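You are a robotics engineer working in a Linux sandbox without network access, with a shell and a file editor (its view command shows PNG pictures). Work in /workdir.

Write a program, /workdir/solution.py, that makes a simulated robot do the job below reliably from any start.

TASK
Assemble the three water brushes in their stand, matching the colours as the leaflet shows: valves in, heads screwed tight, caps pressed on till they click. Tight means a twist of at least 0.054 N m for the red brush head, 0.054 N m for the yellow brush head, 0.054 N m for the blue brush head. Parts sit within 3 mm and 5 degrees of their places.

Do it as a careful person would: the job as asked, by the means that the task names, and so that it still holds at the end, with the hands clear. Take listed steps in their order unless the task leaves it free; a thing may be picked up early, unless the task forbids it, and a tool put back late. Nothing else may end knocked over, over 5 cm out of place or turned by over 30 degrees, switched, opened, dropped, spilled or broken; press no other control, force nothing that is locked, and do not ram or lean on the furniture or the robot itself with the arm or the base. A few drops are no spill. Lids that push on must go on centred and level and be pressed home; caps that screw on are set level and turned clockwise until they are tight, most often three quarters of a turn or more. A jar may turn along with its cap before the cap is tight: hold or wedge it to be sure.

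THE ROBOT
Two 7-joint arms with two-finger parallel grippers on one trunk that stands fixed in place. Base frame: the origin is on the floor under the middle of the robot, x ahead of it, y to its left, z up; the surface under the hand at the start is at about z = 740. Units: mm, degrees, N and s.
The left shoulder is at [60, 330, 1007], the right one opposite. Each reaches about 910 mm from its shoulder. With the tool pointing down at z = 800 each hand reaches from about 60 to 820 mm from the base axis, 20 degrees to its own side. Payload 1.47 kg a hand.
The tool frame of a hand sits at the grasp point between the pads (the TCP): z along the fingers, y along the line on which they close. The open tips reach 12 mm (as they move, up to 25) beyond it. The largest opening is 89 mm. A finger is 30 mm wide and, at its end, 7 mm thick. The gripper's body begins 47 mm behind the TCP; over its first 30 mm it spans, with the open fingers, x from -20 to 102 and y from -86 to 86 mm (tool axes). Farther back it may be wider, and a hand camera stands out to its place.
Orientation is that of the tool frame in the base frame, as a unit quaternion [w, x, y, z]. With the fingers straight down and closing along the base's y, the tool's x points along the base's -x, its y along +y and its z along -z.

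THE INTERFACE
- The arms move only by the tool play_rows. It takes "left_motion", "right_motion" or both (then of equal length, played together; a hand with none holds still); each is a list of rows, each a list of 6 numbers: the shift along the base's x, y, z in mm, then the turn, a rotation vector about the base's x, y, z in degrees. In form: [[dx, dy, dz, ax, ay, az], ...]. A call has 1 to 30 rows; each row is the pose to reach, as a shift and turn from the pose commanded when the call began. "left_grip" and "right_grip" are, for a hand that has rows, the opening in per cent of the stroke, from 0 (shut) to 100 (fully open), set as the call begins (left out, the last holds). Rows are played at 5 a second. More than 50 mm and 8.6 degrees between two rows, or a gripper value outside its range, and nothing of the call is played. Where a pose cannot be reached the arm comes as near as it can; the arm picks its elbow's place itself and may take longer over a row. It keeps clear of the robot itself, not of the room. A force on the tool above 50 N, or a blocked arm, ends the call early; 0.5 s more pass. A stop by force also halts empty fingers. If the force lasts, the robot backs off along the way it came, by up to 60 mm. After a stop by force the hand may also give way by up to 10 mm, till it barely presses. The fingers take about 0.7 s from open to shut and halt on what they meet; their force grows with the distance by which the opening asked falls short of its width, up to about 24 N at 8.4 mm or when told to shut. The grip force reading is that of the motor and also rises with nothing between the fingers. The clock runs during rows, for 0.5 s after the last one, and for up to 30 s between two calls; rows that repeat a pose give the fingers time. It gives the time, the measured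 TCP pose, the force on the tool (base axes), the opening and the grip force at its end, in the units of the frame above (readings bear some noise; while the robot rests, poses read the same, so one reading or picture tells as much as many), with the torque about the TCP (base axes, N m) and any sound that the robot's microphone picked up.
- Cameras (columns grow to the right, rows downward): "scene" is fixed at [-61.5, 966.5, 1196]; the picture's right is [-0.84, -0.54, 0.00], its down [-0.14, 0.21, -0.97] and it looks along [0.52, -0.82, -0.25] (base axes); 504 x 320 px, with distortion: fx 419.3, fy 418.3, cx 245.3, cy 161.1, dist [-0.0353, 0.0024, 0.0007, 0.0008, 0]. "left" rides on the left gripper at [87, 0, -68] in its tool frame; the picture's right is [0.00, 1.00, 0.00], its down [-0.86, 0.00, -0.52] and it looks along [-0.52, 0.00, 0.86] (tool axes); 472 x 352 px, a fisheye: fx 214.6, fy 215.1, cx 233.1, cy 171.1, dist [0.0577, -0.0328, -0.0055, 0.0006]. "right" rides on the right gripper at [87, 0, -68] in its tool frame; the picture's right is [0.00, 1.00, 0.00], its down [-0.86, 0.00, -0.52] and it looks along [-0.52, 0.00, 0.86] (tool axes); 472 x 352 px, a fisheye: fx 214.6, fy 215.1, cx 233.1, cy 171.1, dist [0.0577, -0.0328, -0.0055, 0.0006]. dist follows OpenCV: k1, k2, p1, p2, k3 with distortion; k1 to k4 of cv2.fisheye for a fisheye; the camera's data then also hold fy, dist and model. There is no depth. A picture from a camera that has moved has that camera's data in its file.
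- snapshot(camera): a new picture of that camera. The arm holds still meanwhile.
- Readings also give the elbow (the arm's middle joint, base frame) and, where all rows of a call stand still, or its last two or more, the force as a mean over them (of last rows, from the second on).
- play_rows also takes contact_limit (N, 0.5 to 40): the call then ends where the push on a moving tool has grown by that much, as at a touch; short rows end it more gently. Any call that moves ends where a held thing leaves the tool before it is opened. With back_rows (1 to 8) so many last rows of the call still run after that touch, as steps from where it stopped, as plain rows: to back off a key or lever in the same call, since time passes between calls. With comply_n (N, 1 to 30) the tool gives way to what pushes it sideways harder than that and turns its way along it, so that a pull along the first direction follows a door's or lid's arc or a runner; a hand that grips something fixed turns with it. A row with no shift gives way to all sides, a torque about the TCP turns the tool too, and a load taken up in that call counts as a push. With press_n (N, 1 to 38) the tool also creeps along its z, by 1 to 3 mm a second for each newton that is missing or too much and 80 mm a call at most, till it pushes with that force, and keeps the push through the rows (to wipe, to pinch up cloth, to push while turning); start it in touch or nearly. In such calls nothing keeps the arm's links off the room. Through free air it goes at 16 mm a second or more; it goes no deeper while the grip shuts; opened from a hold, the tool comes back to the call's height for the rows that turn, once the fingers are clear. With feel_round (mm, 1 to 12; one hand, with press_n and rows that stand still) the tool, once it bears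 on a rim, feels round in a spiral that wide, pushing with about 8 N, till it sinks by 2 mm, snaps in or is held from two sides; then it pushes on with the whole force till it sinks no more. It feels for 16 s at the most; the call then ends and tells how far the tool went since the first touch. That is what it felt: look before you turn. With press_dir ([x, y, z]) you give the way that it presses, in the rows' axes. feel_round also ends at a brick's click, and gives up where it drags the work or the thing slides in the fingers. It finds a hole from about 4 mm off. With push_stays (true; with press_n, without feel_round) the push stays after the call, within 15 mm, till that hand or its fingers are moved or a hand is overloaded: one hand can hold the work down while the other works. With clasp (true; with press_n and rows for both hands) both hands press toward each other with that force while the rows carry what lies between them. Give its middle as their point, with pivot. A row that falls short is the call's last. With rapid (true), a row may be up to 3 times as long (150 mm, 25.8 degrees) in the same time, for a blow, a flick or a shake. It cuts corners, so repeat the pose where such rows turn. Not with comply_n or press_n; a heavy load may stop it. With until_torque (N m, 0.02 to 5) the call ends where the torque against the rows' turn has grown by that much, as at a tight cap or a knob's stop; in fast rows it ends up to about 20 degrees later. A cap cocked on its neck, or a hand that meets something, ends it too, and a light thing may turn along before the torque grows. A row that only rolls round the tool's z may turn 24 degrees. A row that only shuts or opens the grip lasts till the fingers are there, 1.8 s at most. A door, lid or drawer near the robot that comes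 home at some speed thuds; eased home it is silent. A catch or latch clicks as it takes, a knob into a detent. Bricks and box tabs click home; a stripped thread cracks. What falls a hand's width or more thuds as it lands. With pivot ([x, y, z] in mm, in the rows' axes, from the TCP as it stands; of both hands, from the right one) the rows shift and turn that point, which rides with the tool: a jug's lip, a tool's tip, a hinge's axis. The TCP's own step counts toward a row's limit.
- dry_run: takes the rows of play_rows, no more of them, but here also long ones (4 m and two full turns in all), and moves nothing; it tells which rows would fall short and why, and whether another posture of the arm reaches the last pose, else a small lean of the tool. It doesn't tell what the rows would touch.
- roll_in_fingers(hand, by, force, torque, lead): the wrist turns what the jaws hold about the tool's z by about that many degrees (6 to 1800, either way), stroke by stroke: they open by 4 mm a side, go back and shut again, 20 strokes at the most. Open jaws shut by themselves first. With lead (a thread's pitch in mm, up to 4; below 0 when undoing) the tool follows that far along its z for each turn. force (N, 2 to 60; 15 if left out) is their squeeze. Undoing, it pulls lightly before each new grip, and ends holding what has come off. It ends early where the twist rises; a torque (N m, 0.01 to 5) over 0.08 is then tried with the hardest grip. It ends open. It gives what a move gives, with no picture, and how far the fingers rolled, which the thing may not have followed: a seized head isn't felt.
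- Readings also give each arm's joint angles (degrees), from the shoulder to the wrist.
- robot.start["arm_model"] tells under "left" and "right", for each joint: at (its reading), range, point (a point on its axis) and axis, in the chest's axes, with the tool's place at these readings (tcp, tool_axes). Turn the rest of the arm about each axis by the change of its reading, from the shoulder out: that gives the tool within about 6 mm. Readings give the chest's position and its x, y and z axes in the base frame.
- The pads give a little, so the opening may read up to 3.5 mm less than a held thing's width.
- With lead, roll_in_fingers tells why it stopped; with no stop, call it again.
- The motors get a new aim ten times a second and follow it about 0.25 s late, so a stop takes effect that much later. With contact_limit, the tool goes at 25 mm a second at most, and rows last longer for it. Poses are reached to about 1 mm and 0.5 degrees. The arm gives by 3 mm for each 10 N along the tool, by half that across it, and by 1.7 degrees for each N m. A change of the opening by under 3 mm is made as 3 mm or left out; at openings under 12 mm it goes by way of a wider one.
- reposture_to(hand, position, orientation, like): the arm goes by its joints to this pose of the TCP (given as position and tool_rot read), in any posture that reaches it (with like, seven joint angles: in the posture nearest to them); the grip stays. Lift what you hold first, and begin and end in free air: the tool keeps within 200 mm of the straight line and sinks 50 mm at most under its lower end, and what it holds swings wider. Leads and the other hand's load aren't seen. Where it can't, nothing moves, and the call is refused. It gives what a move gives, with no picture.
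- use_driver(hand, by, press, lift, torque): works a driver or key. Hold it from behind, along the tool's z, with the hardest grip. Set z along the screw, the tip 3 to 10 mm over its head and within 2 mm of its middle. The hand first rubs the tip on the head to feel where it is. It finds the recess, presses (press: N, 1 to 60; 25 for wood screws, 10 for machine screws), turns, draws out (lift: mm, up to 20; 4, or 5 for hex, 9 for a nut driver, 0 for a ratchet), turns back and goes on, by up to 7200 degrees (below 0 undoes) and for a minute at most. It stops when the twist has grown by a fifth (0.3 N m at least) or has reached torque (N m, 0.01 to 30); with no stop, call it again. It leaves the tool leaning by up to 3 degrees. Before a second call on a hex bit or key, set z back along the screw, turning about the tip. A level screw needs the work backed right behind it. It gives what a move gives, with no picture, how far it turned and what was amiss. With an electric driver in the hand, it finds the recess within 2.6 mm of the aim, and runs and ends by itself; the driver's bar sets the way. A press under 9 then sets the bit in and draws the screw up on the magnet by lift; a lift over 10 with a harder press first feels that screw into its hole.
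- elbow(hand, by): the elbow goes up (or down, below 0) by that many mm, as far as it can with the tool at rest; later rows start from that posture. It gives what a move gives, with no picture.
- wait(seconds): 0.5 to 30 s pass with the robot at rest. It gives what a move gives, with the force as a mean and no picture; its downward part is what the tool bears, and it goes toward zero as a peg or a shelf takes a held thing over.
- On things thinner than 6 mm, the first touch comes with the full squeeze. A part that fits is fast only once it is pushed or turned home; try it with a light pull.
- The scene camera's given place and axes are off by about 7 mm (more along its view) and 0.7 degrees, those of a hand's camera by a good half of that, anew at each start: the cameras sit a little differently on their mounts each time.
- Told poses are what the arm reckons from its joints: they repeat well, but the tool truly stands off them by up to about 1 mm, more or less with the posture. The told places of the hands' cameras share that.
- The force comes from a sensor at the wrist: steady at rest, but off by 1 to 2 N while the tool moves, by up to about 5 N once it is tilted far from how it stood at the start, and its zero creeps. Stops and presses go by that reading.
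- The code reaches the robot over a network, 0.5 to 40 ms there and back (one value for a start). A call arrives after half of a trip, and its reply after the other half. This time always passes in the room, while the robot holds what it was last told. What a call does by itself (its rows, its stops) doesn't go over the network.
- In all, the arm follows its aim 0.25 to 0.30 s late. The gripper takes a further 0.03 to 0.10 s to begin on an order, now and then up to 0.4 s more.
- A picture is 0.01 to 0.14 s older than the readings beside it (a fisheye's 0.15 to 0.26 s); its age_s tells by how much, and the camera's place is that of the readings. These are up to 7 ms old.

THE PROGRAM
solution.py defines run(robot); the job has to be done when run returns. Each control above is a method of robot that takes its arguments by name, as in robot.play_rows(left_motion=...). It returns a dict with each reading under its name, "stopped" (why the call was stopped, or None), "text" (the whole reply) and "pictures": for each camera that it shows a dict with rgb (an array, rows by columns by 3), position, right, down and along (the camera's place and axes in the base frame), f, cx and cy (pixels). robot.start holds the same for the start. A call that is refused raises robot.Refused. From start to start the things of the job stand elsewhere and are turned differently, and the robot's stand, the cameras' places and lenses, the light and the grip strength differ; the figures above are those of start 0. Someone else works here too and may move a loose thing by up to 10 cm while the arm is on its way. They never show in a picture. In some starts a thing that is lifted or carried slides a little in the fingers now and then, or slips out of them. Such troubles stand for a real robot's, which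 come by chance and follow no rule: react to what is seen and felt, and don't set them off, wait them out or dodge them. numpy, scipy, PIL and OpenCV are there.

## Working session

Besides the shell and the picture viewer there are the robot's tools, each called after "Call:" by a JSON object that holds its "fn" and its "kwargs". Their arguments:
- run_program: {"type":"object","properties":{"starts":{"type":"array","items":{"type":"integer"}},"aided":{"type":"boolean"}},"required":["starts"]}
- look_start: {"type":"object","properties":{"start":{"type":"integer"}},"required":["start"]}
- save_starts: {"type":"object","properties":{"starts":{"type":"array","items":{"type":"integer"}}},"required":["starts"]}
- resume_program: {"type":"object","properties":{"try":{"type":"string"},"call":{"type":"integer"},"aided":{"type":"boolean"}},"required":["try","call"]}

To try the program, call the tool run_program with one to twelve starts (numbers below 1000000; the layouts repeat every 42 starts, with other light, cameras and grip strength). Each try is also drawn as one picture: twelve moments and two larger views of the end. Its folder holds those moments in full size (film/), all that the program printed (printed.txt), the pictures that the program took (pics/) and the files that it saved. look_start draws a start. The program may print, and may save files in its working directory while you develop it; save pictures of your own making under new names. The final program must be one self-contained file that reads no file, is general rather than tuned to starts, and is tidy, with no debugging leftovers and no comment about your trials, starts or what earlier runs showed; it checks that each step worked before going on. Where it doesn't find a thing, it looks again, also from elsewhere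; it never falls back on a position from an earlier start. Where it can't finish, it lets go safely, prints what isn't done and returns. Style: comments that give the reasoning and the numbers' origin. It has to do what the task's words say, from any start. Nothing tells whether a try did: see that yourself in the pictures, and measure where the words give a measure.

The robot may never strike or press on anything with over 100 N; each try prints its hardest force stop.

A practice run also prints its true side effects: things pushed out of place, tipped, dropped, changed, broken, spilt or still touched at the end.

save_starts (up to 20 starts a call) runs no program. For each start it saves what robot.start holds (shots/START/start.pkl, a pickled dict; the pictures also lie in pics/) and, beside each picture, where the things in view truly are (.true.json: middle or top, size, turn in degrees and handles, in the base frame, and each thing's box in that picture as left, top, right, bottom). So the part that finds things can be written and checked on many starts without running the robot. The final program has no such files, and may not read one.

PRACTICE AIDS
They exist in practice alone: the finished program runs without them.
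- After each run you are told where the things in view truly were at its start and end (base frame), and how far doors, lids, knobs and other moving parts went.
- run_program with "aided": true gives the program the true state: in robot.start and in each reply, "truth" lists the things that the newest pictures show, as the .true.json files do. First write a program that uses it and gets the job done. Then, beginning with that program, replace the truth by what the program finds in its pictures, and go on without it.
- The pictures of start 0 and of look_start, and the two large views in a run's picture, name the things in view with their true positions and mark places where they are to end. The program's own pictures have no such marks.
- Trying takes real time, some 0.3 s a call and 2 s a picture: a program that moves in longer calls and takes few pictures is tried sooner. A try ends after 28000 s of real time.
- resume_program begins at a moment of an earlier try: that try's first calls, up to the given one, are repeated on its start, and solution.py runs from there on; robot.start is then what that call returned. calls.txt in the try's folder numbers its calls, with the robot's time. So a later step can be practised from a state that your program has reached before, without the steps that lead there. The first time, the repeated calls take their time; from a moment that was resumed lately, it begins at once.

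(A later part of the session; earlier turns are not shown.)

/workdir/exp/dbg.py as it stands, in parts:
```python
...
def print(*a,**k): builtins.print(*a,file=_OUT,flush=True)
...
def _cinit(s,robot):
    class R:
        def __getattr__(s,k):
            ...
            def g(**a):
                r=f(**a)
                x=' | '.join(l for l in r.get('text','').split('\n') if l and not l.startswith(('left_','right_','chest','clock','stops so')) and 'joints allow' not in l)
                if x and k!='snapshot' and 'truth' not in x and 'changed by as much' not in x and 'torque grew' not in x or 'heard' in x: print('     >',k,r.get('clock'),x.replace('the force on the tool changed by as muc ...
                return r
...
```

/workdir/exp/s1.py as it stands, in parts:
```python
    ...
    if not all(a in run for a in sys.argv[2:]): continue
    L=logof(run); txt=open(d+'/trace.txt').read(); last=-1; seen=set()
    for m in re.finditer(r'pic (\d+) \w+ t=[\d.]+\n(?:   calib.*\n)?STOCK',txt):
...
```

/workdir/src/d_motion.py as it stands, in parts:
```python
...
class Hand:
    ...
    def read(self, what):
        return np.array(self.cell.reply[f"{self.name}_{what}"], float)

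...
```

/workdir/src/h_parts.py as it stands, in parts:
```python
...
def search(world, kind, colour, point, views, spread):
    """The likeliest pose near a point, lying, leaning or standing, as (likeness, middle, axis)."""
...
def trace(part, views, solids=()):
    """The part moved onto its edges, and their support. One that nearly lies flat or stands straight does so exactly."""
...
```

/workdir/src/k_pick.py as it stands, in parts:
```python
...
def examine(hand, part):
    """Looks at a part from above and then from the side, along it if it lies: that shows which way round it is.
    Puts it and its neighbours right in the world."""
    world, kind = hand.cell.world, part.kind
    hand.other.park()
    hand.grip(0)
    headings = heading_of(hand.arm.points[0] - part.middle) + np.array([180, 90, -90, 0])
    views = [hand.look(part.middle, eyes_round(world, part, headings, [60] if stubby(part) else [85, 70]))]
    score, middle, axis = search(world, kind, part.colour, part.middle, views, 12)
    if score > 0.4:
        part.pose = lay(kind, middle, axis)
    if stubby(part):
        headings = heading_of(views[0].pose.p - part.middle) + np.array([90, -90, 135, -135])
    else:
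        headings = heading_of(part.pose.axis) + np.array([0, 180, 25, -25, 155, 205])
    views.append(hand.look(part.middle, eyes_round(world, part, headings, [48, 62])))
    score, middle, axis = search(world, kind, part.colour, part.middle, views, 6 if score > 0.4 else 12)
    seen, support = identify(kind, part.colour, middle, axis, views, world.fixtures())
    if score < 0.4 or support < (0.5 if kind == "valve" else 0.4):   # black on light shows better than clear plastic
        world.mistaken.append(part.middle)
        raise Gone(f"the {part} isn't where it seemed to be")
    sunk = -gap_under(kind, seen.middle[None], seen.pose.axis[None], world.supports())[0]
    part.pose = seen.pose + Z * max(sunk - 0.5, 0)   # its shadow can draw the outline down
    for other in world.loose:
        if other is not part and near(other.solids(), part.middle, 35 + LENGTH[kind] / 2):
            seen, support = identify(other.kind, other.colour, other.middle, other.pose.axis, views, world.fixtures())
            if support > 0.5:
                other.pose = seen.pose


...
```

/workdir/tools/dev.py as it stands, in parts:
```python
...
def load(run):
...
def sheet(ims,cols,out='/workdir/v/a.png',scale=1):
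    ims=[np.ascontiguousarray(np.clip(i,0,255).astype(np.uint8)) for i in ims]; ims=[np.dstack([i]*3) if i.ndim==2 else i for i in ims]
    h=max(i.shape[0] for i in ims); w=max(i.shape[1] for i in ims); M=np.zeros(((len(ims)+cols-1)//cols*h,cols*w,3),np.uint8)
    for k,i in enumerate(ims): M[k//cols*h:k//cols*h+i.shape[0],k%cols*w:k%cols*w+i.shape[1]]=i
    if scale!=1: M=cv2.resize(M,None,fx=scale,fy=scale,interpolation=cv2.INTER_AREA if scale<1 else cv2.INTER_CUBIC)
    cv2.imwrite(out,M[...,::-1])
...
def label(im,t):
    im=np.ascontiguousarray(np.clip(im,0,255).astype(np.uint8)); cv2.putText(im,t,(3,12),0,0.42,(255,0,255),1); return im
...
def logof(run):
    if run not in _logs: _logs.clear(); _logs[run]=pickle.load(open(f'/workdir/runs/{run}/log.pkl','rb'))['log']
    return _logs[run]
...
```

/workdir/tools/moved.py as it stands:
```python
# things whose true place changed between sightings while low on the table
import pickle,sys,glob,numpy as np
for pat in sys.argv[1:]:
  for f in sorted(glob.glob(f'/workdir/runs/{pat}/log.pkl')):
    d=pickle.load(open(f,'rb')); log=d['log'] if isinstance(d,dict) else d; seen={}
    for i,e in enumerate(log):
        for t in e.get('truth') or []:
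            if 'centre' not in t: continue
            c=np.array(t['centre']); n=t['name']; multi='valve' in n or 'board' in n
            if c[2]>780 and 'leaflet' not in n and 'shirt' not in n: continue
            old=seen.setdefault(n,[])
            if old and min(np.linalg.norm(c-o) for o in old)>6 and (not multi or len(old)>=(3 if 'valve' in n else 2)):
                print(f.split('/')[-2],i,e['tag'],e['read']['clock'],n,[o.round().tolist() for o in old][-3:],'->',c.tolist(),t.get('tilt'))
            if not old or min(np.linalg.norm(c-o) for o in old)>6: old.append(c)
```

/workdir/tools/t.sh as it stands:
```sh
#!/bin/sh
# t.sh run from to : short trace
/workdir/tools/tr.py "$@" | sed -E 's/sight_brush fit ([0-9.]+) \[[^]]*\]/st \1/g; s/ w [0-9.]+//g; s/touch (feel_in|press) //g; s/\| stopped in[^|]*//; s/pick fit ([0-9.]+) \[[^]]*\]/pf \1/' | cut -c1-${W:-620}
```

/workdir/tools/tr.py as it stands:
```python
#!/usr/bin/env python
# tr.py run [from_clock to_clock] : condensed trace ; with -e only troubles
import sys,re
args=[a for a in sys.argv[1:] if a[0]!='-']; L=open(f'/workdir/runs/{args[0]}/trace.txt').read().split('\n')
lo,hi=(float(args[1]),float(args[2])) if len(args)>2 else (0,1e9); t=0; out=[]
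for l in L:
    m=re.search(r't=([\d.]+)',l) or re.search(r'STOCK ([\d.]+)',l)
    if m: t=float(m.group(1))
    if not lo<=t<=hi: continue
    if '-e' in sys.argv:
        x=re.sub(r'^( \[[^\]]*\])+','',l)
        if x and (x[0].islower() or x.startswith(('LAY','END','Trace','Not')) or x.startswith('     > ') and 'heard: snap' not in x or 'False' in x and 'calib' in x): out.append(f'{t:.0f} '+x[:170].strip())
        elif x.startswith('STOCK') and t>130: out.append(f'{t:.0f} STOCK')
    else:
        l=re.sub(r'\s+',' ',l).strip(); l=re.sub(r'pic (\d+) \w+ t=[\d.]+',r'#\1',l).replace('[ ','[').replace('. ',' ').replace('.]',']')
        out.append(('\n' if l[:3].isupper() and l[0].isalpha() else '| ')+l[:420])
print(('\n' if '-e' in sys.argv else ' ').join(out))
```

```bash
cd /workdir; for s in 9 12 14 15 17 19 20 21 23 24 39; do echo "== $s"; python tools/tr.py 023_start$s -e | cut -c1-130 | awk '{t=$1; $1=""; if($0==p){n++} else {if(p!="")printf "%s%s; ", q, (n>1?" x" n:""); p=$0; q=t $0; n=1}} END{print q}' | sed 's/the commanded pose is now the measured one//g; s/isn.t where it seemed to be/MISS/g'; done
```

```text
== 9
335 the valve doesn't go in x3; 363 LAY valve t=362.6; 445 STOCK; 507 the valve doesn't go in x3; 535 LAY valve t=535.0; 614 STOCK; 674 the valve doesn't go in x3; 703 LAY valve t=703.4; 783 STOCK; 843 the valve doesn't go in x3; 873 LAY valve t=873.2; 873 Not done: red valve, yellow valve, blue valve, red head, yellow head, blue head, red cap, yellow cap, blue cap; 873 END 891.0 real 1670 cpu 142
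== 12
326 the valve MISS; 348 STOCK; 506 LAY valve t=506.5; 545 > hop off [ -8. -3. 24. 148. 37. 49. -58.] [-41. -0. 53. 149. 74. 60. 45.] [-19. 0. 31. 149. 74. 60. 45.]; 1012 LAY blue head t=1011.6; 1367 END 1380.8 real 2512 cpu 181
== 14
365 the valve MISS; 389 STOCK; 406 the valve MISS; 470 STOCK; 565 the valve MISS; 594 STOCK; 613 the valve MISS; 678 STOCK; 717 the valve MISS; 790 STOCK; 827 the valve MISS; 895 STOCK; 933 the valve MISS; 1001 STOCK; 1036 the valve MISS; 1107 STOCK; 1135 the valve MISS; 1203 STOCK; 1241 LAY valve t=1241.2; 1851 > hop off [ 53. 32. 1. 122. 35. -54. -32.] [ 61. 42. -0. 121. 39. -77. -11.] [ 37. 46. 28. 119. 32. -86. -27.]; 1851 > hop off [ 45. 21. 2. 124. 30. -32. -52.] [ 61. 42. -0. 121. 39. -77. -11.] [ 37. 46. 28. 119. 32. -86. -27.]; 1960 END 1972.3 real 3353 cpu 317
== 15
321 the yellow barrel doesn't go in; 497 the valve MISS; 526 STOCK; 547 the valve MISS; 616 STOCK; 629 the right hand finds no place to look from; 700 STOCK; 712 the right hand finds no place to look from x3; 783 STOCK; 800 the right hand finds no place to look from x3; 870 STOCK; 901 the valve MISS; 914 the red head MISS; 944 STOCK; 1333 Not done: blue valve, blue head, blue cap; 1333 END 1344.7 real 2324 cpu 205
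== 17
199 LAY blue barrel t=198.7; 318 LAY yellow barrel t=318.3; 342 > hop off [ 33. 5. -8. 134. 156. -33. 43.] [ 70. -2. -39. 140. 142. -33. 61.] [ 37. -1. -7. 140. 145. -32. 58.]; 374 > play_rows 384.1 left hand out of reach, approached as far as the arm can: row 1 (row 1: the arm is stretched; short by 27.0; 488 the valve MISS; 511 STOCK; 1314 > hop off [ 3. 41. -3. 105. -29. -33. -17.] [ 5. 56. -0. 106. -39. -76. 12.] [ 54. 114. -93. 102. 22. -89. 98.]; 1349 END 1362.4 real 2482 cpu 154
== 19
308 the valve MISS; 335 STOCK; 353 the valve MISS; 424 STOCK; 505 the right hand finds no place to look from x3; 573 STOCK; 660 the valve MISS; 687 STOCK; 782 the blue head MISS; 807 STOCK; 1229 > reposture_to 1237.3 heard: thud, thud | stopped (right hand): the held thing left the tool; the commanded pose is now the m; 1237 > hop off [ 22. -12. 6. 140. -63. 45. -27.] [ 35. 9. 13. 119. -74. 64. 49.] [ 23. -6. 10. 134. -62. 46. -6.]; 1237 the right hand was held up on its way; 1263 STOCK; 1297 the right hand finds no clear way; 1381 LAY red cap t=1380.7; 1421 > hop off [ 27. 4. 24. 148. 100. -44. 32.] [ 52. -1. 9. 166. 54. -58. -4.] [ 32. -2. 29. 166. 54. -57. -4.]; 1494 LAY blue cap t=1494.1; 1572 END 1583.6 real 2747 cpu 243
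== 20
305 the valve MISS; 331 STOCK; 534 the blue head MISS; 563 STOCK; 1165 END 1179.7 real 2093 cpu 154
== 21
204 the left hand finds no clear way; 720 the yellow head doesn't go in x3; 858 LAY yellow head t=857.7; 943 STOCK; 966 the yellow head MISS; 1037 STOCK; 1272 the yellow head doesn't go in x3; 1407 LAY yellow head t=1407.0; 1494 STOCK; 1533 > hop off [ -2. 16. 15. 150. -34. -50. -31.] [ 6. 38. 12. 142. -29. -76. -6.] [-26. 50. 47. 145. -27. -65. -33.]; 1608 the yellow head doesn't go in x3; 1747 LAY yellow head t=1746.6; 1833 STOCK; 1867 > hop off [ -3. 17. 16. 150. -34. -50. -31.] [ 6. 38. 13. 142. -29. -76. -7.] [-26. 51. 47. 145. -27. -65. -33.]; 1940 the yellow head doesn't go in x3; 2075 LAY yellow head t=2075.0; 2162 STOCK; 2190 the yellow head MISS; 2316 Not done: yellow head, yellow cap; 2316 END 2328.9 real 4408 cpu 236
== 23
314 the valve MISS; 339 STOCK; 359 the valve MISS; 426 STOCK; 931 > play_rows 936.2 the right forearm leant on something, up to 77 N | hardest press of base, trunk or arm so far: 76 N | stoppe; 931 > play_rows 937.0 hardest press of base, trunk or arm so far: 76 N; 931 > play_rows 937.8 hardest press of base, trunk or arm so far: 76 N; 931 > play_rows 941.8 hardest press of base, trunk or arm so far: 76 N; 931 > play_rows 942.6 hardest press of base, trunk or arm so far: 76 N; 931 > play_rows 945.4 the right forearm leant on something, up to 57 N | hardest press of base, trunk or arm so far: 76 N | stoppe; 931 > play_rows 946.2 hardest press of base, trunk or arm so far: 76 N; 931 > play_rows 947.0 hardest press of base, trunk or arm so far: 76 N; 931 > play_rows 950.6 the right forearm leant on something, up to 56 N | hardest press of base, trunk or arm so far: 76 N | stoppe; 931 > play_rows 951.4 hardest press of base, trunk or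 arm so far: 76 N; 931 > play_rows 952.3 hardest press of base, trunk or arm so far: 76 N; 931 > play_rows 954.9 hardest press of base, trunk or arm so far: 76 N; 931 > play_rows 955.6 hardest press of base, trunk or arm so far: 76 N; 931 > play_rows 957.8 the right forearm leant on something, up to 74 N | hardest press of base, trunk or arm so far: 76 N | stoppe; 931 > play_rows 959.1 the right forearm leant on something, up to 57 N | hardest press of base, trunk or arm so far: 76 N | stoppe; 931 > play_rows 959.9 the right forearm leant on something, up to 12 N | hardest press of base, trunk or arm so far: 76 N; 931 > play_rows 960.7 hardest press of base, trunk or arm so far: 76 N; 931 > play_rows 962.5 the right forearm leant on something, up to 56 N | hardest press of base, trunk or arm so far: 76 N | stoppe; 931 > play_rows 963.2 the right forearm leant on something, up to 15 N | hardest press of base, trunk or arm so far: 76 N; 931 > play_rows 964.0 hardest press of base, trunk or arm so far: 76 N; 931 > play_rows 965.8 the right forearm leant on something, up to 56 N | hardest press of base, trunk or arm so far: 76 N | stoppe; 931 > play_rows 966.6 hardest press of base, trunk or arm so far: 76 N; 931 > play_rows 967.5 hardest press of base, trunk or arm so far: 76 N; 931 > play_rows 969.4 the right forearm leant on something, up to 55 N | hardest press of base, trunk or arm so far: 76 N | stoppe; 931 > play_rows 970.2 hardest press of base, trunk or arm so far: 76 N; 931 > play_rows 971.0 hardest press of base, trunk or arm so far: 76 N; 931 > play_rows 974.1 hardest press of base, trunk or arm so far: 76 N; 931 > play_rows 974.9 hardest press of base, trunk or arm so far: 76 N; 931 > play_rows 977.5 hardest press of base, trunk or arm so far: 76 N; 931 > play_rows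 978.2 hardest press of base, trunk or arm so far: 76 N; 931 > play_rows 980.7 hardest press of base, trunk or arm so far: 76 N; 931 > play_rows 981.5 hardest press of base, trunk or arm so far: 76 N; 931 > play_rows 983.8 the right forearm leant on something, up to 56 N | hardest press of base, trunk or arm so far: 76 N | stoppe; 931 > play_rows 985.1 the right forearm leant on something, up to 54 N | hardest press of base, trunk or arm so far: 76 N | stoppe; 931 > play_rows 985.9 the right forearm leant on something, up to 6 N | hardest press of base, trunk or arm so far: 76 N; 931 > play_rows 986.6 hardest press of base, trunk or arm so far: 76 N; 987 the red head doesn't go in; 987 > reposture_to 989.5 hardest press of base, trunk or arm so far: 76 N; 987 > wait 990.5 hardest press of base, trunk or arm so far: 76 N; 990 > play_rows 991.6 hardest press of base, trunk or arm so far: 76 N; 990 > play_rows 994.8 hardest press of base, trunk or arm so far: 76 N; 990 > wait 995.9 hardest press of base, trunk or arm so far: 76 N; 996 > play_rows 997.3 hardest press of base, trunk or arm so far: 76 N; 996 > play_rows 999.7 the right forearm leant on something, up to 52 N | hardest press of base, trunk or arm so far: 76 N | stoppe; 996 > play_rows 1000.5 hardest press of base, trunk or arm so far: 76 N; 996 > play_rows 1001.2 hardest press of base, trunk or arm so far: 76 N; 996 > play_rows 1003.1 the right forearm leant on something, up to 55 N | hardest press of base, trunk or arm so far: 76 N | stopp; 996 > play_rows 1003.9 hardest press of base, trunk or arm so far: 76 N; 996 > play_rows 1004.7 hardest press of base, trunk or arm so far: 76 N; 996 > play_rows 1006.6 the right forearm leant on something, up to 56 N | hardest press of base, trunk or arm so far: 76 N | stopp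; 996 > play_rows 1007.4 the right forearm leant on something, up to 9 N | hardest press of base, trunk or arm so far: 76 N; 996 > play_rows 1008.2 hardest press of base, trunk or arm so far: 76 N; 996 > play_rows 1011.6 the right forearm leant on something, up to 56 N | hardest press of base, trunk or arm so far: 76 N | stopp; 996 > play_rows 1012.4 hardest press of base, trunk or arm so far: 76 N; 996 > play_rows 1013.2 hardest press of base, trunk or arm so far: 76 N; 996 > play_rows 1017.8 the right forearm leant on something, up to 74 N | hardest press of base, trunk or arm so far: 76 N | stopp; 996 > play_rows 1018.6 hardest press of base, trunk or arm so far: 76 N; 996 > play_rows 1019.4 hardest press of base, trunk or arm so far: 76 N; 996 > play_rows 1024.7 the right forearm leant on something, up to 56 N | hardest press of base, trunk or arm so far: 76 N | stopp; 996 > play_rows 1025.4 hardest press of base, trunk or arm so far: 76 N; 996 > play_rows 1026.2 hardest press of base, trunk or arm so far: 76 N; 996 > play_rows 1029.9 the right forearm leant on something, up to 74 N | hardest press of base, trunk or arm so far: 76 N | stopp; 996 > play_rows 1030.7 hardest press of base, trunk or arm so far: 76 N; 996 > play_rows 1031.4 hardest press of base, trunk or arm so far: 76 N; 996 > play_rows 1033.7 the right forearm leant on something, up to 57 N | hardest press of base, trunk or arm so far: 76 N | stopp; 996 > play_rows 1034.5 the right forearm leant on something, up to 5 N | hardest press of base, trunk or arm so far: 76 N; 996 > play_rows 1035.5 hardest press of base, trunk or arm so far: 76 N; 996 > play_rows 1038.4 the right forearm leant on something, up to 57 N | hardest press of base, trunk or arm so far: 76 N | stopp; 996 > play_rows 1039.2 hardest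 press of base, trunk or arm so far: 76 N; 996 > play_rows 1040.1 hardest press of base, trunk or arm so far: 76 N; 996 > play_rows 1043.8 the right forearm leant on something, up to 55 N | hardest press of base, trunk or arm so far: 76 N | stopp; 996 > play_rows 1044.6 the right forearm leant on something, up to 10 N | hardest press of base, trunk or arm so far: 76 N; 996 > play_rows 1045.4 hardest press of base, trunk or arm so far: 76 N; 996 > play_rows 1047.7 the right forearm leant on something, up to 58 N | hardest press of base, trunk or arm so far: 76 N | stopp; 996 > play_rows 1048.5 hardest press of base, trunk or arm so far: 76 N; 996 > play_rows 1049.2 hardest press of base, trunk or arm so far: 76 N; 996 > play_rows 1051.9 the right forearm leant on something, up to 57 N | hardest press of base, trunk or arm so far: 76 N | stopp; 996 > play_rows 1052.7 hardest press of base, trunk or arm so far: 76 N; 996 > play_rows 1053.5 hardest press of base, trunk or arm so far: 76 N; 996 > play_rows 1057.2 the right forearm leant on something, up to 57 N | hardest press of base, trunk or arm so far: 76 N | stopp; 996 > play_rows 1057.9 the right forearm leant on something, up to 18 N | hardest press of base, trunk or arm so far: 76 N; 996 > play_rows 1058.7 hardest press of base, trunk or arm so far: 76 N; 1059 the red head doesn't go in; 1059 > reposture_to 1060.9 hardest press of base, trunk or arm so far: 76 N; 1059 > wait 1061.9 hardest press of base, trunk or arm so far: 76 N; 1062 > play_rows 1063.0 hardest press of base, trunk or arm so far: 76 N; 1062 > play_rows 1066.2 hardest press of base, trunk or arm so far: 76 N; 1062 > wait 1067.2 hardest press of base, trunk or arm so far: 76 N; 1067 > play_rows 1068.6 hardest press of base, trunk or arm so far: 76 N; 1067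 > play_rows 1071.6 the right forearm leant on something, up to 56 N | hardest press of base, trunk or arm so far: 76 N | stop; 1067 > play_rows 1073.0 the right forearm leant on something, up to 55 N | hardest press of base, trunk or arm so far: 76 N | stop; 1067 > play_rows 1073.7 the right forearm leant on something, up to 6 N | hardest press of base, trunk or arm so far: 76 N; 1067 > play_rows 1074.5 hardest press of base, trunk or arm so far: 76 N; 1067 > play_rows 1077.0 hardest press of base, trunk or arm so far: 76 N; 1067 > play_rows 1077.8 hardest press of base, trunk or arm so far: 76 N; 1067 > play_rows 1080.9 the right forearm leant on something, up to 57 N | hardest press of base, trunk or arm so far: 76 N | stop; 1067 > play_rows 1081.7 hardest press of base, trunk or arm so far: 76 N; 1067 > play_rows 1082.5 hardest press of base, trunk or arm so far: 76 N; 1067 > play_rows 1086.2 the right forearm leant on something, up to 67 N | hardest press of base, trunk or arm so far: 76 N | stop; 1067 > play_rows 1086.9 the right forearm leant on something, up to 14 N | hardest press of base, trunk or arm so far: 76 N; 1067 > play_rows 1087.8 hardest press of base, trunk or arm so far: 76 N; 1067 > play_rows 1089.6 the right forearm leant on something, up to 55 N | hardest press of base, trunk or arm so far: 76 N | stop; 1067 > play_rows 1090.4 the right forearm leant on something, up to 13 N | hardest press of base, trunk or arm so far: 76 N; 1067 > play_rows 1091.1 hardest press of base, trunk or arm so far: 76 N; 1067 > play_rows 1094.1 the right forearm leant on something, up to 73 N | hardest press of base, trunk or arm so far: 76 N | stop; 1067 > play_rows 1095.4 the right forearm leant on something, up to 55 N | hardest press of base, trunk or arm so far: 76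 N | stop; 1067 > play_rows 1096.2 hardest press of base, trunk or arm so far: 76 N; 1067 > play_rows 1097.0 hardest press of base, trunk or arm so far: 76 N; 1067 > play_rows 1099.5 hardest press of base, trunk or arm so far: 76 N; 1067 > play_rows 1100.3 hardest press of base, trunk or arm so far: 76 N; 1067 > play_rows 1102.5 hardest press of base, trunk or arm so far: 76 N; 1067 > play_rows 1103.4 hardest press of base, trunk or arm so far: 76 N; 1067 > play_rows 1106.1 hardest press of base, trunk or arm so far: 76 N; 1067 > play_rows 1107.0 hardest press of base, trunk or arm so far: 76 N; 1067 > play_rows 1109.6 hardest press of base, trunk or arm so far: 76 N; 1067 > play_rows 1110.4 hardest press of base, trunk or arm so far: 76 N; 1067 > play_rows 1112.8 hardest press of base, trunk or arm so far: 76 N; 1067 > play_rows 1113.6 hardest press of base, trunk or arm so far: 76 N; 1067 > play_rows 1116.2 hardest press of base, trunk or arm so far: 76 N; 1067 > play_rows 1117.0 hardest press of base, trunk or arm so far: 76 N; 1067 > play_rows 1119.3 the right forearm leant on something, up to 58 N | hardest press of base, trunk or arm so far: 76 N | stop; 1067 > play_rows 1120.6 the right forearm leant on something, up to 57 N | hardest press of bas< truncated 1944 characters >: 76 N; 1160 > reposture_to 1165.2 hardest press of base, trunk or arm so far: 76 N; 1160 > reposture_to 1167.1 hardest press of base, trunk or arm so far: 76 N; 1160 > wait 1168.1 hardest press of base, trunk or arm so far: 76 N; 1168 > reposture_to 1170.0 hardest press of base, trunk or arm so far: 76 N; 1168 > reposture_to 1171.6 hardest press of base, trunk or arm so far: 76 N; 1168 > wait 1172.7 hardest press of base, trunk or arm so far: 76 N; 1173 > reposture_to 1175.0 hardest press of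 base, trunk or arm so far: 76 N; 1173 > reposture_to 1177.1 hardest press of base, trunk or arm so far: 76 N; 1173 > wait 1178.1 hardest press of base, trunk or arm so far: 76 N; 1178 > reposture_to 1180.5 hardest press of base, trunk or arm so far: 76 N; 1178 > wait 1181.5 hardest press of base, trunk or arm so far: 76 N; 1182 > reposture_to 1183.4 hardest press of base, trunk or arm so far: 76 N; 1182 > play_rows 1184.4 hardest press of base, trunk or arm so far: 76 N; 1182 > reposture_to 1186.2 hardest press of base, trunk or arm so far: 76 N; 1182 > wait 1187.2 hardest press of base, trunk or arm so far: 76 N; 1187 > reposture_to 1189.3 hardest press of base, trunk or arm so far: 76 N; 1187 > wait 1190.3 hardest press of base, trunk or arm so far: 76 N; 1190 > reposture_to 1192.2 hardest press of base, trunk or arm so far: 76 N; 1190 > reposture_to 1194.3 hardest press of base, trunk or arm so far: 76 N; 1190 > wait 1195.3 hardest press of base, trunk or arm so far: 76 N; 1195 > reposture_to 1197.7 hardest press of base, trunk or arm so far: 76 N; 1195 > reposture_to 1200.5 hardest press of base, trunk or arm so far: 76 N; 1195 > reposture_to 1202.4 hardest press of base, trunk or arm so far: 76 N; 1195 > wait 1203.4 hardest press of base, trunk or arm so far: 76 N; 1203 > reposture_to 1205.5 hardest press of base, trunk or arm so far: 76 N; 1203 > reposture_to 1207.2 hardest press of base, trunk or arm so far: 76 N; 1203 > wait 1208.2 hardest press of base, trunk or arm so far: 76 N; 1208 > reposture_to 1210.8 hardest press of base, trunk or arm so far: 76 N; 1208 > reposture_to 1212.7 hardest press of base, trunk or arm so far: 76 N; 1208 > hop off [ 8. -2. -0. 135. 18. 21. -13.] [ 38. -2. -8. 125. -23. 34. 46.] [ 16. -2. 14. 125. -22. 33. 44.]; 1208 > reposture_to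 1214.2 hardest press of base, trunk or arm so far: 76 N; 1208 > wait 1215.2 hardest press of base, trunk or arm so far: 76 N; 1215 > reposture_to 1216.7 hardest press of base, trunk or arm so far: 76 N; 1215 > reposture_to 1217.7 hardest press of base, trunk or arm so far: 76 N; 1215 > reposture_to 1219.8 hardest press of base, trunk or arm so far: 76 N; 1215 > wait 1220.8 hardest press of base, trunk or arm so far: 76 N; 1221 STOCK; 1221 > play_rows 1231.8 hardest press of base, trunk or arm so far: 76 N; 1221 > reposture_to 1234.5 hardest press of base, trunk or arm so far: 76 N; 1221 > wait 1235.5 hardest press of base, trunk or arm so far: 76 N; 1236 > reposture_to 1238.1 hardest press of base, trunk or arm so far: 76 N; 1236 > reposture_to 1239.4 hardest press of base, trunk or arm so far: 76 N; 1236 > wait 1240.4 hardest press of base, trunk or arm so far: 76 N; 1240 > play_rows 1243.3 hardest press of base, trunk or arm so far: 76 N; 1240 > reposture_to 1246.0 hardest press of base, trunk or arm so far: 76 N; 1240 > reposture_to 1248.5 hardest press of base, trunk or arm so far: 76 N; 1240 > wait 1249.5 hardest press of base, trunk or arm so far: 76 N; 1250 > play_rows 1251.6 hardest press of base, trunk or arm so far: 76 N; 1250 > play_rows 1254.2 hardest press of base, trunk or arm so far: 76 N; 1250 > play_rows 1255.2 hardest press of base, trunk or arm so far: 76 N; 1250 > play_rows 1256.6 hardest press of base, trunk or arm so far: 76 N; 1250 > play_rows 1257.5 hardest press of base, trunk or arm so far: 76 N; 1258 > reposture_to 1260.4 hardest press of base, trunk or arm so far: 76 N; 1258 > reposture_to 1262.2 hardest press of base, trunk or arm so far: 76 N; 1258 > wait 1263.2 hardest press of base, trunk or arm so far: 76 N; 1263 > play_rows 1264.3 hardest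 press of base, trunk or arm so far: 76 N; 1263 > play_rows 1267.5 hardest press of base, trunk or arm so far: 76 N; 1263 > wait 1268.5 hardest press of base, trunk or arm so far: 76 N; 1268 > play_rows 1270.1 hardest press of base, trunk or arm so far: 76 N; 1268 > play_rows 1275.2 hardest press of base, trunk or arm so far: 76 N; 1268 > play_rows 1276.3 hardest press of base, trunk or arm so far: 76 N; 1268 > play_rows 1277.3 hardest press of base, trunk or arm so far: 76 N; 1277 > play_rows 1280.2 hardest press of base, trunk or arm so far: 76 N; 1277 > reposture_to 1282.0 hardest press of base, trunk or arm so far: 76 N; 1277 > reposture_to 1283.9 hardest press of base, trunk or arm so far: 76 N; 1277 > reposture_to 1285.8 hardest press of base, trunk or arm so far: 76 N; 1277 > wait 1286.8 hardest press of base, trunk or arm so far: 76 N; 1287 > play_rows 1292.2 hardest press of base, trunk or arm so far: 76 N; 1287 > play_rows 1294.1 hardest press of base, trunk or arm so far: 76 N; 1287 > play_rows 1295.1 hardest press of base, trunk or arm so far: 76 N; 1287 > play_rows 1300.3 hardest press of base, trunk or arm so far: 76 N; 1287 > play_rows 1301.3 hardest press of base, trunk or arm so far: 76 N; 1287 > play_rows 1304.1 hardest press of base, trunk or arm so far: 76 N; 1287 > play_rows 1305.1 hardest press of base, trunk or arm so far: 76 N; 1287 > play_rows 1309.4 hardest press of base, trunk or arm so far: 76 N; 1287 > play_rows 1310.4 hardest press of base, trunk or arm so far: 76 N; 1287 > play_rows 1313.2 hardest press of base, trunk or arm so far: 76 N; 1287 > play_rows 1314.4 hardest press of base, trunk or arm so far: 76 N; 1287 > play_rows 1320.0 hardest press of base, trunk or arm so far: 76 N; 1287 > play_rows 1320.9 hardest press of base, trunk or arm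 so far: 76 N; 1287 > play_rows 1323.7 hardest press of base, trunk or arm so far: 76 N; 1287 > play_rows 1324.7 hardest press of base, trunk or arm so far: 76 N; 1287 > play_rows 1329.5 hardest press of base, trunk or arm so far: 76 N; 1287 > play_rows 1330.5 hardest press of base, trunk or arm so far: 76 N; 1287 > play_rows 1333.3 hardest press of base, trunk or arm so far: 76 N; 1287 > play_rows 1334.2 hardest press of base, trunk or arm so far: 76 N; 1287 > play_rows 1338.6 hardest press of base, trunk or arm so far: 76 N; 1287 > play_rows 1339.6 hardest press of base, trunk or arm so far: 76 N; 1287 > play_rows 1342.4 hardest press of base, trunk or arm so far: 76 N; 1287 > play_rows 1343.6 hardest press of base, trunk or arm so far: 76 N; 1287 > play_rows 1345.8 hardest press of base, trunk or arm so far: 76 N; 1287 > play_rows 1346.8 hardest press of base, trunk or arm so far: 76 N; 1287 > play_rows 1347.8 hardest press of base, trunk or arm so far: 76 N; 1287 > play_rows 1348.8 hardest press of base, trunk or arm so far: 76 N; 1287 > play_rows 1349.8 hardest press of base, trunk or arm so far: 76 N; 1287 > play_rows 1350.8 hardest press of base, trunk or arm so far: 76 N; 1287 > play_rows 1351.7 hardest press of base, trunk or arm so far: 76 N; 1287 > play_rows 1352.7 hardest press of base, trunk or arm so far: 76 N; 1287 > play_rows 1353.7 hardest press of base, trunk or arm so far: 76 N; 1287 > play_rows 1354.7 hardest press of base, trunk or arm so far: 76 N; 1287 > play_rows 1356.0 hardest press of base, trunk or arm so far: 76 N; 1356 > play_rows 1359.4 hardest press of base, trunk or arm so far: 76 N; 1356 > reposture_to 1361.7 hardest press of base, trunk or arm so far: 76 N; 1356 > wait 1362.7 hardest press of base, trunk or arm so far: 76 N; 1363 > reposture_to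 1365.5 hardest press of base, trunk or arm so far: 76 N; 1363 > wait 1366.6 hardest press of base, trunk or arm so far: 76 N; 1367 > play_rows 1369.7 hardest press of base, trunk or arm so far: 76 N; 1367 > reposture_to 1371.6 hardest press of base, trunk or arm so far: 76 N; 1367 > reposture_to 1373.6 hardest press of base, trunk or arm so far: 76 N; 1367 > reposture_to 1375.5 hardest press of base, trunk or arm so far: 76 N; 1367 > wait 1376.5 hardest press of base, trunk or arm so far: 76 N; 1376 > play_rows 1378.6 hardest press of base, trunk or arm so far: 76 N; 1376 > play_rows 1381.2 hardest press of base, trunk or arm so far: 76 N; 1376 > play_rows 1382.2 hardest press of base, trunk or arm so far: 76 N; 1376 > play_rows 1383.6 hardest press of base, trunk or arm so far: 76 N; 1376 > play_rows 1384.5 hardest press of base, trunk or arm so far: 76 N; 1384 > reposture_to 1387.6 hardest press of base, trunk or arm so far: 76 N; 1384 > reposture_to 1389.5 hardest press of base, trunk or arm so far: 76 N; 1384 > wait 1390.5 hardest press of base, trunk or arm so far: 76 N; 1390 > play_rows 1392.5 hardest press of base, trunk or arm so far: 76 N; 1390 > play_rows 1395.6 hardest press of base, trunk or arm so far: 76 N; 1390 > wait 1396.7 hardest press of base, trunk or arm so far: 76 N; 1397 > play_rows 1398.3 hardest press of base, trunk or arm so far: 76 N; 1397 > play_rows 1406.0 hardest press of base, trunk or arm so far: 76 N; 1397 > play_rows 1407.2 hardest press of base, trunk or arm so far: 76 N; 1397 > play_rows 1408.4 hardest press of base, trunk or arm so far: 76 N; 1408 > play_rows 1409.7 hardest press of base, trunk or arm so far: 76 N; 1408 > reposture_to 1411.8 hardest press of base, trunk or arm so far: 76 N; 1408 > reposture_to 1413.9 hardest press of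 base, trunk or arm so far: 76 N; 1408 > wait 1414.9 hardest press of base, trunk or arm so far: 76 N; 1415 > play_rows 1417.1 hardest press of base, trunk or arm so far: 76 N; 1415 > play_rows 1424.1 hardest press of base, trunk or arm so far: 76 N; 1424 > play_rows 1425.5 hardest press of base, trunk or arm so far: 76 N; 1424 > reposture_to 1427.2 hardest press of base, trunk or arm so far: 76 N; 1424 > reposture_to 1428.6 hardest press of base, trunk or arm so far: 76 N; 1424 > wait 1429.6 hardest press of base, trunk or arm so far: 76 N; 1430 > reposture_to 1431.9 hardest press of base, trunk or arm so far: 76 N; 1430 > reposture_to 1434.0 hardest press of base, trunk or arm so far: 76 N; 1430 > wait 1435.0 hardest press of base, trunk or arm so far: 76 N; 1435 > play_rows 1438.4 hardest press of base, trunk or arm so far: 76 N; 1435 > reposture_to 1439.9 hardest press of base, trunk or arm so far: 76 N; 1435 > wait 1440.9 hardest press of base, trunk or arm so far: 76 N; 1441 > play_rows 1443.1 hardest press of base, trunk or arm so far: 76 N; 1441 > play_rows 1445.7 hardest press of base, trunk or arm so far: 76 N; 1441 > play_rows 1446.6 hardest press of base, trunk or arm so far: 76 N; 1441 > play_rows 1448.2 hardest press of base, trunk or arm so far: 76 N; 1441 > play_rows 1449.3 hardest press of base, trunk or arm so far: 76 N; 1449 > reposture_to 1452.8 hardest press of base, trunk or arm so far: 76 N; 1449 > reposture_to 1454.8 hardest press of base, trunk or arm so far: 76 N; 1449 > wait 1455.8 hardest press of base, trunk or arm so far: 76 N; 1456 > play_rows 1458.2 hardest press of base, trunk or arm so far: 76 N; 1456 > play_rows 1461.4 hardest press of base, trunk or arm so far: 76 N; 1456 > wait 1462.4 hardest press of base, trunk or arm so far: 76 N;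 1462 > play_rows 1464.2 hardest press of base, trunk or arm so far: 76 N; 1462 > play_rows 1472.0 hardest press of base, trunk or arm so far: 76 N; 1462 > play_rows 1473.1 hardest press of base, trunk or arm so far: 76 N; 1462 > play_rows 1474.3 hardest press of base, trunk or arm so far: 76 N; 1474 > play_rows 1475.4 hardest press of base, trunk or arm so far: 76 N; 1474 > reposture_to 1478.2 hardest press of base, trunk or arm so far: 76 N; 1474 > reposture_to 1480.4 hardest press of base, trunk or arm so far: 76 N; 1474 > wait 1481.4 hardest press of base, trunk or arm so far: 76 N; 1481 > play_rows 1483.6 hardest press of base, trunk or arm so far: 76 N; 1481 > play_rows 1490.8 hardest press of base, trunk or arm so far: 76 N; 1491 > play_rows 1492.0 hardest press of base, trunk or arm so far: 76 N; 1491 > reposture_to 1493.8 hardest press of base, trunk or arm so far: 76 N; 1491 > reposture_to 1495.1 hardest press of base, trunk or arm so far: 76 N; 1491 > wait 1496.2 hardest press of base, trunk or arm so far: 76 N; 1496 > reposture_to 1499.3 hardest press of base, trunk or arm so far: 76 N; 1496 > wait 1500.4 hardest press of base, trunk or arm so far: 76 N; 1500 > play_rows 1504.9 hardest press of base, trunk or arm so far: 76 N; 1500 > reposture_to 1506.7 hardest press of base, trunk or arm so far: 76 N; 1500 > reposture_to 1508.6 hardest press of base, trunk or arm so far: 76 N; 1500 > wait 1509.6 hardest press of base, trunk or arm so far: 76 N; 1510 > play_rows 1511.8 hardest press of base, trunk or arm so far: 76 N; 1510 > play_rows 1514.3 hardest press of base, trunk or arm so far: 76 N; 1510 > play_rows 1515.3 hardest press of base, trunk or arm so far: 76 N; 1510 > play_rows 1516.7 hardest press of base, trunk or arm so far: 76 N; 1510 > play_rows 1517.7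 hardest press of base, trunk or arm so far: 76 N; 1518 > reposture_to 1520.5 hardest press of base, trunk or arm so far: 76 N; 1518 > reposture_to 1521.9 hardest press of base, trunk or arm so far: 76 N; 1518 > reposture_to 1523.2 hardest press of base, trunk or arm so far: 76 N; 1518 > reposture_to 1524.4 hardest press of base, trunk or arm so far: 76 N; 1518 > wait 1525.4 hardest press of base, trunk or arm so far: 76 N; 1525 > play_rows 1527.8 hardest press of base, trunk or arm so far: 76 N; 1525 > play_rows 1531.1 hardest press of base, trunk or arm so far: 76 N; 1525 > wait 1532.1 hardest press of base, trunk or arm so far: 76 N; 1532 > play_rows 1533.8 hardest press of base, trunk or arm so far: 76 N; 1532 > play_rows 1541.4 hardest press of base, trunk or arm so far: 76 N; 1532 > play_rows 1542.6 hardest press of base, trunk or arm so far: 76 N; 1532 > play_rows 1543.8 hardest press of base, trunk or arm so far: 76 N; 1544 > play_rows 1545.3 hardest press of base, trunk or arm so far: 76 N; 1544 > reposture_to 1547.6 hardest press of base, trunk or arm so far: 76 N; 1544 > reposture_to 1549.4 hardest press of base, trunk or arm so far: 76 N; 1544 > reposture_to 1551.2 hardest press of base, trunk or arm so far: 76 N; 1544 > wait 1552.2 hardest press of base, trunk or arm so far: 76 N; 1552 > play_rows 1555.1 hardest press of base, trunk or arm so far: 76 N; 1552 > play_rows 1562.6 hardest press of base, trunk or arm so far: 76 N; 1552 > reposture_to 1564.3 hardest press of base, trunk or arm so far: 76 N; 1552 > reposture_to 1565.9 hardest press of base, trunk or arm so far: 76 N; 1552 END 1565.9 real 2674 cpu 194
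== 24
369 the valve MISS; 393 STOCK; 485 the valve MISS; 515 STOCK; 536 the valve MISS; 601 STOCK; 1274 END 1287.9 real 2220 cpu 175
== 39
447 LAY valve t=446.9; 1122 the yellow cap MISS; 1150 STOCK; 1290 END 1303.7 real 2279 cpu 146
```

```bash
cd /workdir; export OMP_NUM_THREADS=1; cat > tools/sum.py <<'E'
#!/usr/bin/env python
# sum.py NNN : one capped line of troubles per start
import sys,re,glob,itertools
for d in sorted(glob.glob(f'/workdir/runs/{sys.argv[1]}_start*'),key=lambda d:int(d.split('start')[-1])):
    t=0; ev=[]
    try: L=open(d+'/trace.txt').read().split('\n')
    except Exception: L=open(d+'/printed.txt').read().split('\n')
    for l in L:
        m=re.search(r't=([\d.]+)',l)
        if m: t=int(float(m.group(1)))
        x=re.sub(r'^( \[[^\]]*\])+','',l)
        if x.startswith('     > '):
            x='hopoff' if 'hop off' in x else 'SLIP' if 'left the tool' in x else 'LEANT' if 'leant' in x else 'thud' if 'thud' in x else 'outofreach' if 'out of reach' in x else '' if 'hardest' in x or 'heard: snap' in x else x[7:60]
        elif x.startswith('LAY'): x='LAY'
        elif x.startswith('SHOVE'): x='SHOVE'+('-' if 'None' in x else '')
        elif not(x and (x[0].islower() or x.startswith(('END','Trace','Not','All'))) or 'False' in x and 'calib' in x): x=''
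        x=x.replace("isn't where it seemed to be",'MISS').replace('the ','').strip()[:70]
        if x: ev.append((t,x))
    out=[]
    for k,g in itertools.groupby(ev,lambda e:e[1]):
        g=list(g); out.append(f'{g[0][0]} {k}'+(f' x{len(g)}' if len(g)>1 else ''))
    s='; '.join(out); print(d.split('start')[-1]+':',s if len(s)<700 else s[:500]+' ... '+s[-180:])
E
chmod +x tools/sum.py; sed -i "s/and 'joints allow' not in l)/and 'joints allow' not in l and not l.startswith('hardest'))/" exp/dbg.py; W=700 tools/t.sh 023_start9 105 200; W=600 tools/t.sh 023_start9 300 336
```

```text
| #14 | #15 | examined yellow barrel [621.7 354.3 768.2] [1 -0.06 0 ] err [-0.3 0.3 0.2] tilt 90/90 
PICK yellow barrel left t=113.5 pitch 70 side 1 tip [-4.5 54 ] open 29.0 merit 1.21 tilt 20 | #16 | come_down fit 0.93 [571 357.6 767.2] | picked 
PUT yellow barrel yellow t=126.5 | #17 | held 0.50 [-0 -0.3 0.1] 0.8 err [0.3 2.4 0.1] tilt 1/0 | st 0.99 | #18 | held 0.62 [0 -0.1 -0.5] 0.2 err [0.8 2.4 0.2] tilt 0/1 | st 0.95 | home [647.2 13.5 810.7] | lim 3 at [647.3 13.2 839.1] short [0.1 -0.3 33.4] F [1 0.7 -1 ] | lim 3 at [647.4 15.6 810.9] short [0.1 -0 5.2] F [0.6 0.6 -0.6] | in True 
PRESS barrel yellow t=150.1 | #19 | st 0.94 | brush 0.49 [646.6 -7 850 ] | over left [646.6 -7 874.3] lean 0 [('barrel', [646.0, -7.0, 799.0], 0)] | lim 2 at [646.8 -6.9 874.4] short [0.2 0.1 5.1] F [-0.1 0 0.6] | lim 6 at [647.1 -7 874.5] short [0.5 0 15.2] F [-0.2 0.1 0.8] 
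EXAMINE blue barrel left t=167.4 [618 292 768] | #20 | #21 | examined blue barrel [618.1 292.6 768 ] [1 -0.06 -0 ] err [0.1 0.6 -0 ] tilt 90/90 
PICK blue barrel left t=176.6 pitch 70 side 1 tip [-4.5 54 ] open 29.0 merit 1.21 tilt 20 | #22 | come_down fit 0.93 [566.2 295.8 766.7] | picked 
PUT blue barrel blue t=189.0 | #23 | held 0.53 [-0 0.1 0 ] 0.3 err [0.1 -0.6 -0.7] tilt 0/0 | st 0.99 | #24 | held 0.78 [0 -0 0] 0.3 err [0.4 0.4 -1.1] tilt 0/0 | st 0.96 | home [590.7 14.1 810.9] | lim 3 at [590.6 13.8 809.9] short [-0.1 -0.3 3.9] F [1 0.7 -1.1] | in True
| #33 | examined valve [689.8 318.4 761.9] [-0 0 1] err [-0.2 0.4 -0.1] tilt 0/0 
PICK valve left t=300.4 pitch 20 side 1 tip [-2.25 10 ] open 20.4 merit 1.03 tilt 20 | #34 | come_down fit 0.98 [690.5 318.6 748.7] | picked 
PUT valve red t=319.2 | #35 | held 1.00 [-0 -0.3 -0.2] 0.8 err [0 0.6 -0.6] tilt 1/0 | st 0.96 | brush 0.00 [702.7 -8.6 850 ] | #36 | held 1.00 [-0 -0.3 -0.1] 0.6 err [1 -0.3 -1.2] tilt 1/1 | st 0.97 | brush 0.01 [702.5 -9.1 850 ] | home [696.5 -5.2 874 ] | in False | snap 0 t=335.2 the valve doesn't go in | the valve doesn't go in 
PUT valve red t=335.2
```

```bash
cd /workdir; export OMP_NUM_THREADS=1; W=900 tools/t.sh 023_start9 200 295;  W=900 tools/t.sh 023_start21 190 210; W=1000 tools/t.sh 023_start21 290 600 | grep -A1 'PUT valve yellow'; tools/moved.py '023_start9' | cut -c1-200 | head -20
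```

```text
PRESS barrel blue t=209.7 | #25 | st 0.98 | brush 0.67 [589.9 -4.2 850 ] | over left [590.3 -4.9 874.3] lean 0 [('barrel', [590.0, -4.0, 799.0], 0)] | lim 2 at [590.5 -4.5 874.5] short [0.2 0.4 5.2] F [0 0.3 0.3] | lim 6 at [590.9 -5 874.5] short [0.6 -0.1 15.2] F [-0.5 0.2 0.6] 
EXAMINE red barrel left t=227.8 [615 231 768] | #26 | #27 | examined red barrel [614.2 230.8 768 ] [1 -0.06 -0 ] err [0.2 0.8 0 ] tilt 90/90 
PICK red barrel left t=237.8 pitch 70 side 1 tip [-4.5 54 ] open 29.0 merit 1.21 tilt 20 | #28 | come_down fit 0.91 [562.7 234 766.9] | picked 
PUT red barrel red t=250.2 | #29 | held 0.46 [0 0.1 -0.1] 0.5 err [0.5 -0.1 -0.8] tilt 1/1 | st 0.99 | #30 | held 0.53 [0 0.1 -0.1] 0.1 err [0.3 0.4 -1.2] tilt 0/0 | st 0.99 | home [703.4 10 810.6] | lim 3 at [703.1 10.3 809.7] short [-0.3 0.3 4.1] F [1 0.6 -1.3] | in True 
PRESS barrel red t=272.1 | #31 | st 0.98 | brush 0.68 [699.9 -11.6 849.9] | over left [702.6 -8.9 878 ] lean 30 [('barrel', [702.0, -8.0, 799.0], 0)] | lim 2 at [703.4 -9.4 878.3] short [0.8 -0.5 5.3] F [0 0.9 -0.4] | lim 6 at [703.2 -9.2 877.8] short [0.6 -0.3 14.8] F [0.1 0.9 0.2] 
EXAMINE valve left t=289.4 [690 318 762]

PUT red barrel red t=195.9 | snap 0 t=195.9 the left hand finds no clear way | snap 1 t=204.0 the left hand finds no clear way | the left hand finds no clear way 
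PUT red barrel red t=204.0
PUT valve yellow t=399.7 | #41 | held 0.65 [-0 -1.1 0.3] 1.0 err [-2.2 2 -1.2] tilt 1/49 | st 0.97 | brush 0.70 [547 28.4 849.9] | #42 | held 0.76 [-0 -0.2 0.1] 0.3 err [-2.5 2.5 -1 ] tilt 0/48 | st 0.96 | brush 0.61 [546.6 28.6 850 ] | home [535.3 39.3 874.6] | lim 3 at [535.7 39.3 879 ] short [0.4 0 9.4] F [0.1 -1.3 0.7] | lim 6 at [535.9 39.4 878.1] short [0.6 0.1 5.5] F [0.4 -1.4 1.8] | in True 
PRESS valve yellow t=421.7 | #43 | st 0.92 | brush 0.56 [546.2 29.6 850 ] | over left [546.7 29.1 886.3] lean 0 [('barrel', [547.0, 28.0, 799.0], 0), ('valve', [549.0, 27.0, 855.0], 79)] | lim 2 at [547.2 29.4 886.4] short [0.5 0.3 5.1] F [-0.1 -0.4 0.9] | lim 6 at [547.3 28.9 886.3] short [0.6 -0.2 15 ] F [0 -0.2 1.3] bash: tools/moved.py: Permission denied
```

```bash
cd /workdir; export OMP_NUM_THREADS=1; cat > exp/u3.py <<'E'
exec(open('tools/dev.py').read())
L=logof('023_start9')
for i in range(30,36): print(i,L[i]['read']['clock'],L[i]['tag'],[(t['centre'],t['tilt']) for t in L[i]['truth'] if 'red' in t['name'] and 'barrel' in t['name']],L[i]['read']['left_position'],L[i]['read']['left_width'])
sheet([label(L[i]['pic']['rgb'],str(i)) for i in (31,32,33,35)],2)
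for h in pickle.load(open('runs/023_start9/log.pkl','rb'))['hops']:
    if 270<h[1]<325: print(h[0],h[1],h[2],h[3].round(),h[4].round(),h[5].round())
E
python exp/u3.py; awk '$0~/^ *[0-9]+/' runs/023_start9/calls.txt | sed -n '148,165p' | cut -c1-150
```

```text
30 261.2 put [([702.0, -9.0, 840.0], 0)] [702.9, 10.1, 850.8] 20.2
31 278.6 get_over [([702.0, -8.0, 799.0], 0)] [703.3, -8.9, 981.3] 0.0
32 296.1 examine [([718.0, 244.0, 770.0], 90)] [676.4, 337.1, 807.6] 0.0
33 300.4 examine [([718.0, 244.0, 770.0], 90)] [604.1, 357.0, 800.3] 0.0
34 309.2 pick [([718.0, 244.0, 770.0], 90)] [684.0, 320.9, 837.5] 20.2
35 323.1 put [([718.0, 244.0, 770.0], 90)] [705.6, 39.9, 950.8] 11.5
left 273.4 275.3 [ -11.   56.   28.   73.   55.   64. -117.] [  0.  32.  17.  90.  34.  55. -69.] [  1.  32.  16.  90.  34.  55. -70.]
left 275.3 277.6 [  1.  32.  16.  90.  34.  55. -70.] [28. 31. -0. 85. -0. 35.  0.] [28. 31.  0. 85. -1. 35.  0.]
left 292.8 295.1 [27. 31.  1. 84. -1. 35.  1.] [ -8.  41.   3.  85.  14.  58. -38.] [ -9.  41.   5.  86.  12.  58. -38.]
left 296.1 298.2 [ -9.  41.   5.  85.  12.  58. -38.] [-17.  30.   8. 100.  23.  59. -40.] [-17.  30.   8. 100.  23.  59. -40.]
left 298.2 299.4 [-17.  30.   8. 100.  23.  59. -40.] [-29.  34.  14. 106.  43.  56. -44.] [-29.  34.  14. 106.  43.  56. -44.]
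left 304.9 306.2 [-29.  34.  14. 106.  43.  56. -44.] [-16.  27.   6. 107.  30.  47. -34.] [-16.  27.   6. 107.  29.  47. -34.]
left 306.2 308.2 [-16.  27.   6. 107.  29.  47. -34.] [  3.  27.  -3. 110.  15.  24. -27.] [  2.  27.  -2. 109.  14.  25. -26.]
left 319.2 322.1 [  2.  26.  -2. 109.  14.  26. -26.] [ 23.  34.   1.  79.   3.  47. -10.] [ 22.  34.   2.  79.   2.  47. -10.]
148 242.1 s snapshot
149 244.2 s play_rows
150 246.7 s play_rows
151 247.7 s play_rows
152 249.0 s play_rows
153 250.2 s play_rows
154 253.8 s reposture_to
155 254.8 s reposture_to
156 255.9 s wait
157 255.9 s snapshot
158 256.8 s play_rows
159 260.2 s play_rows
160 261.2 s wait
161 261.2 s snapshot
162 262.2 s play_rows
163 268.0 s play_rows
164 269.0 s play_rows
165 270.2 s play_rows
```

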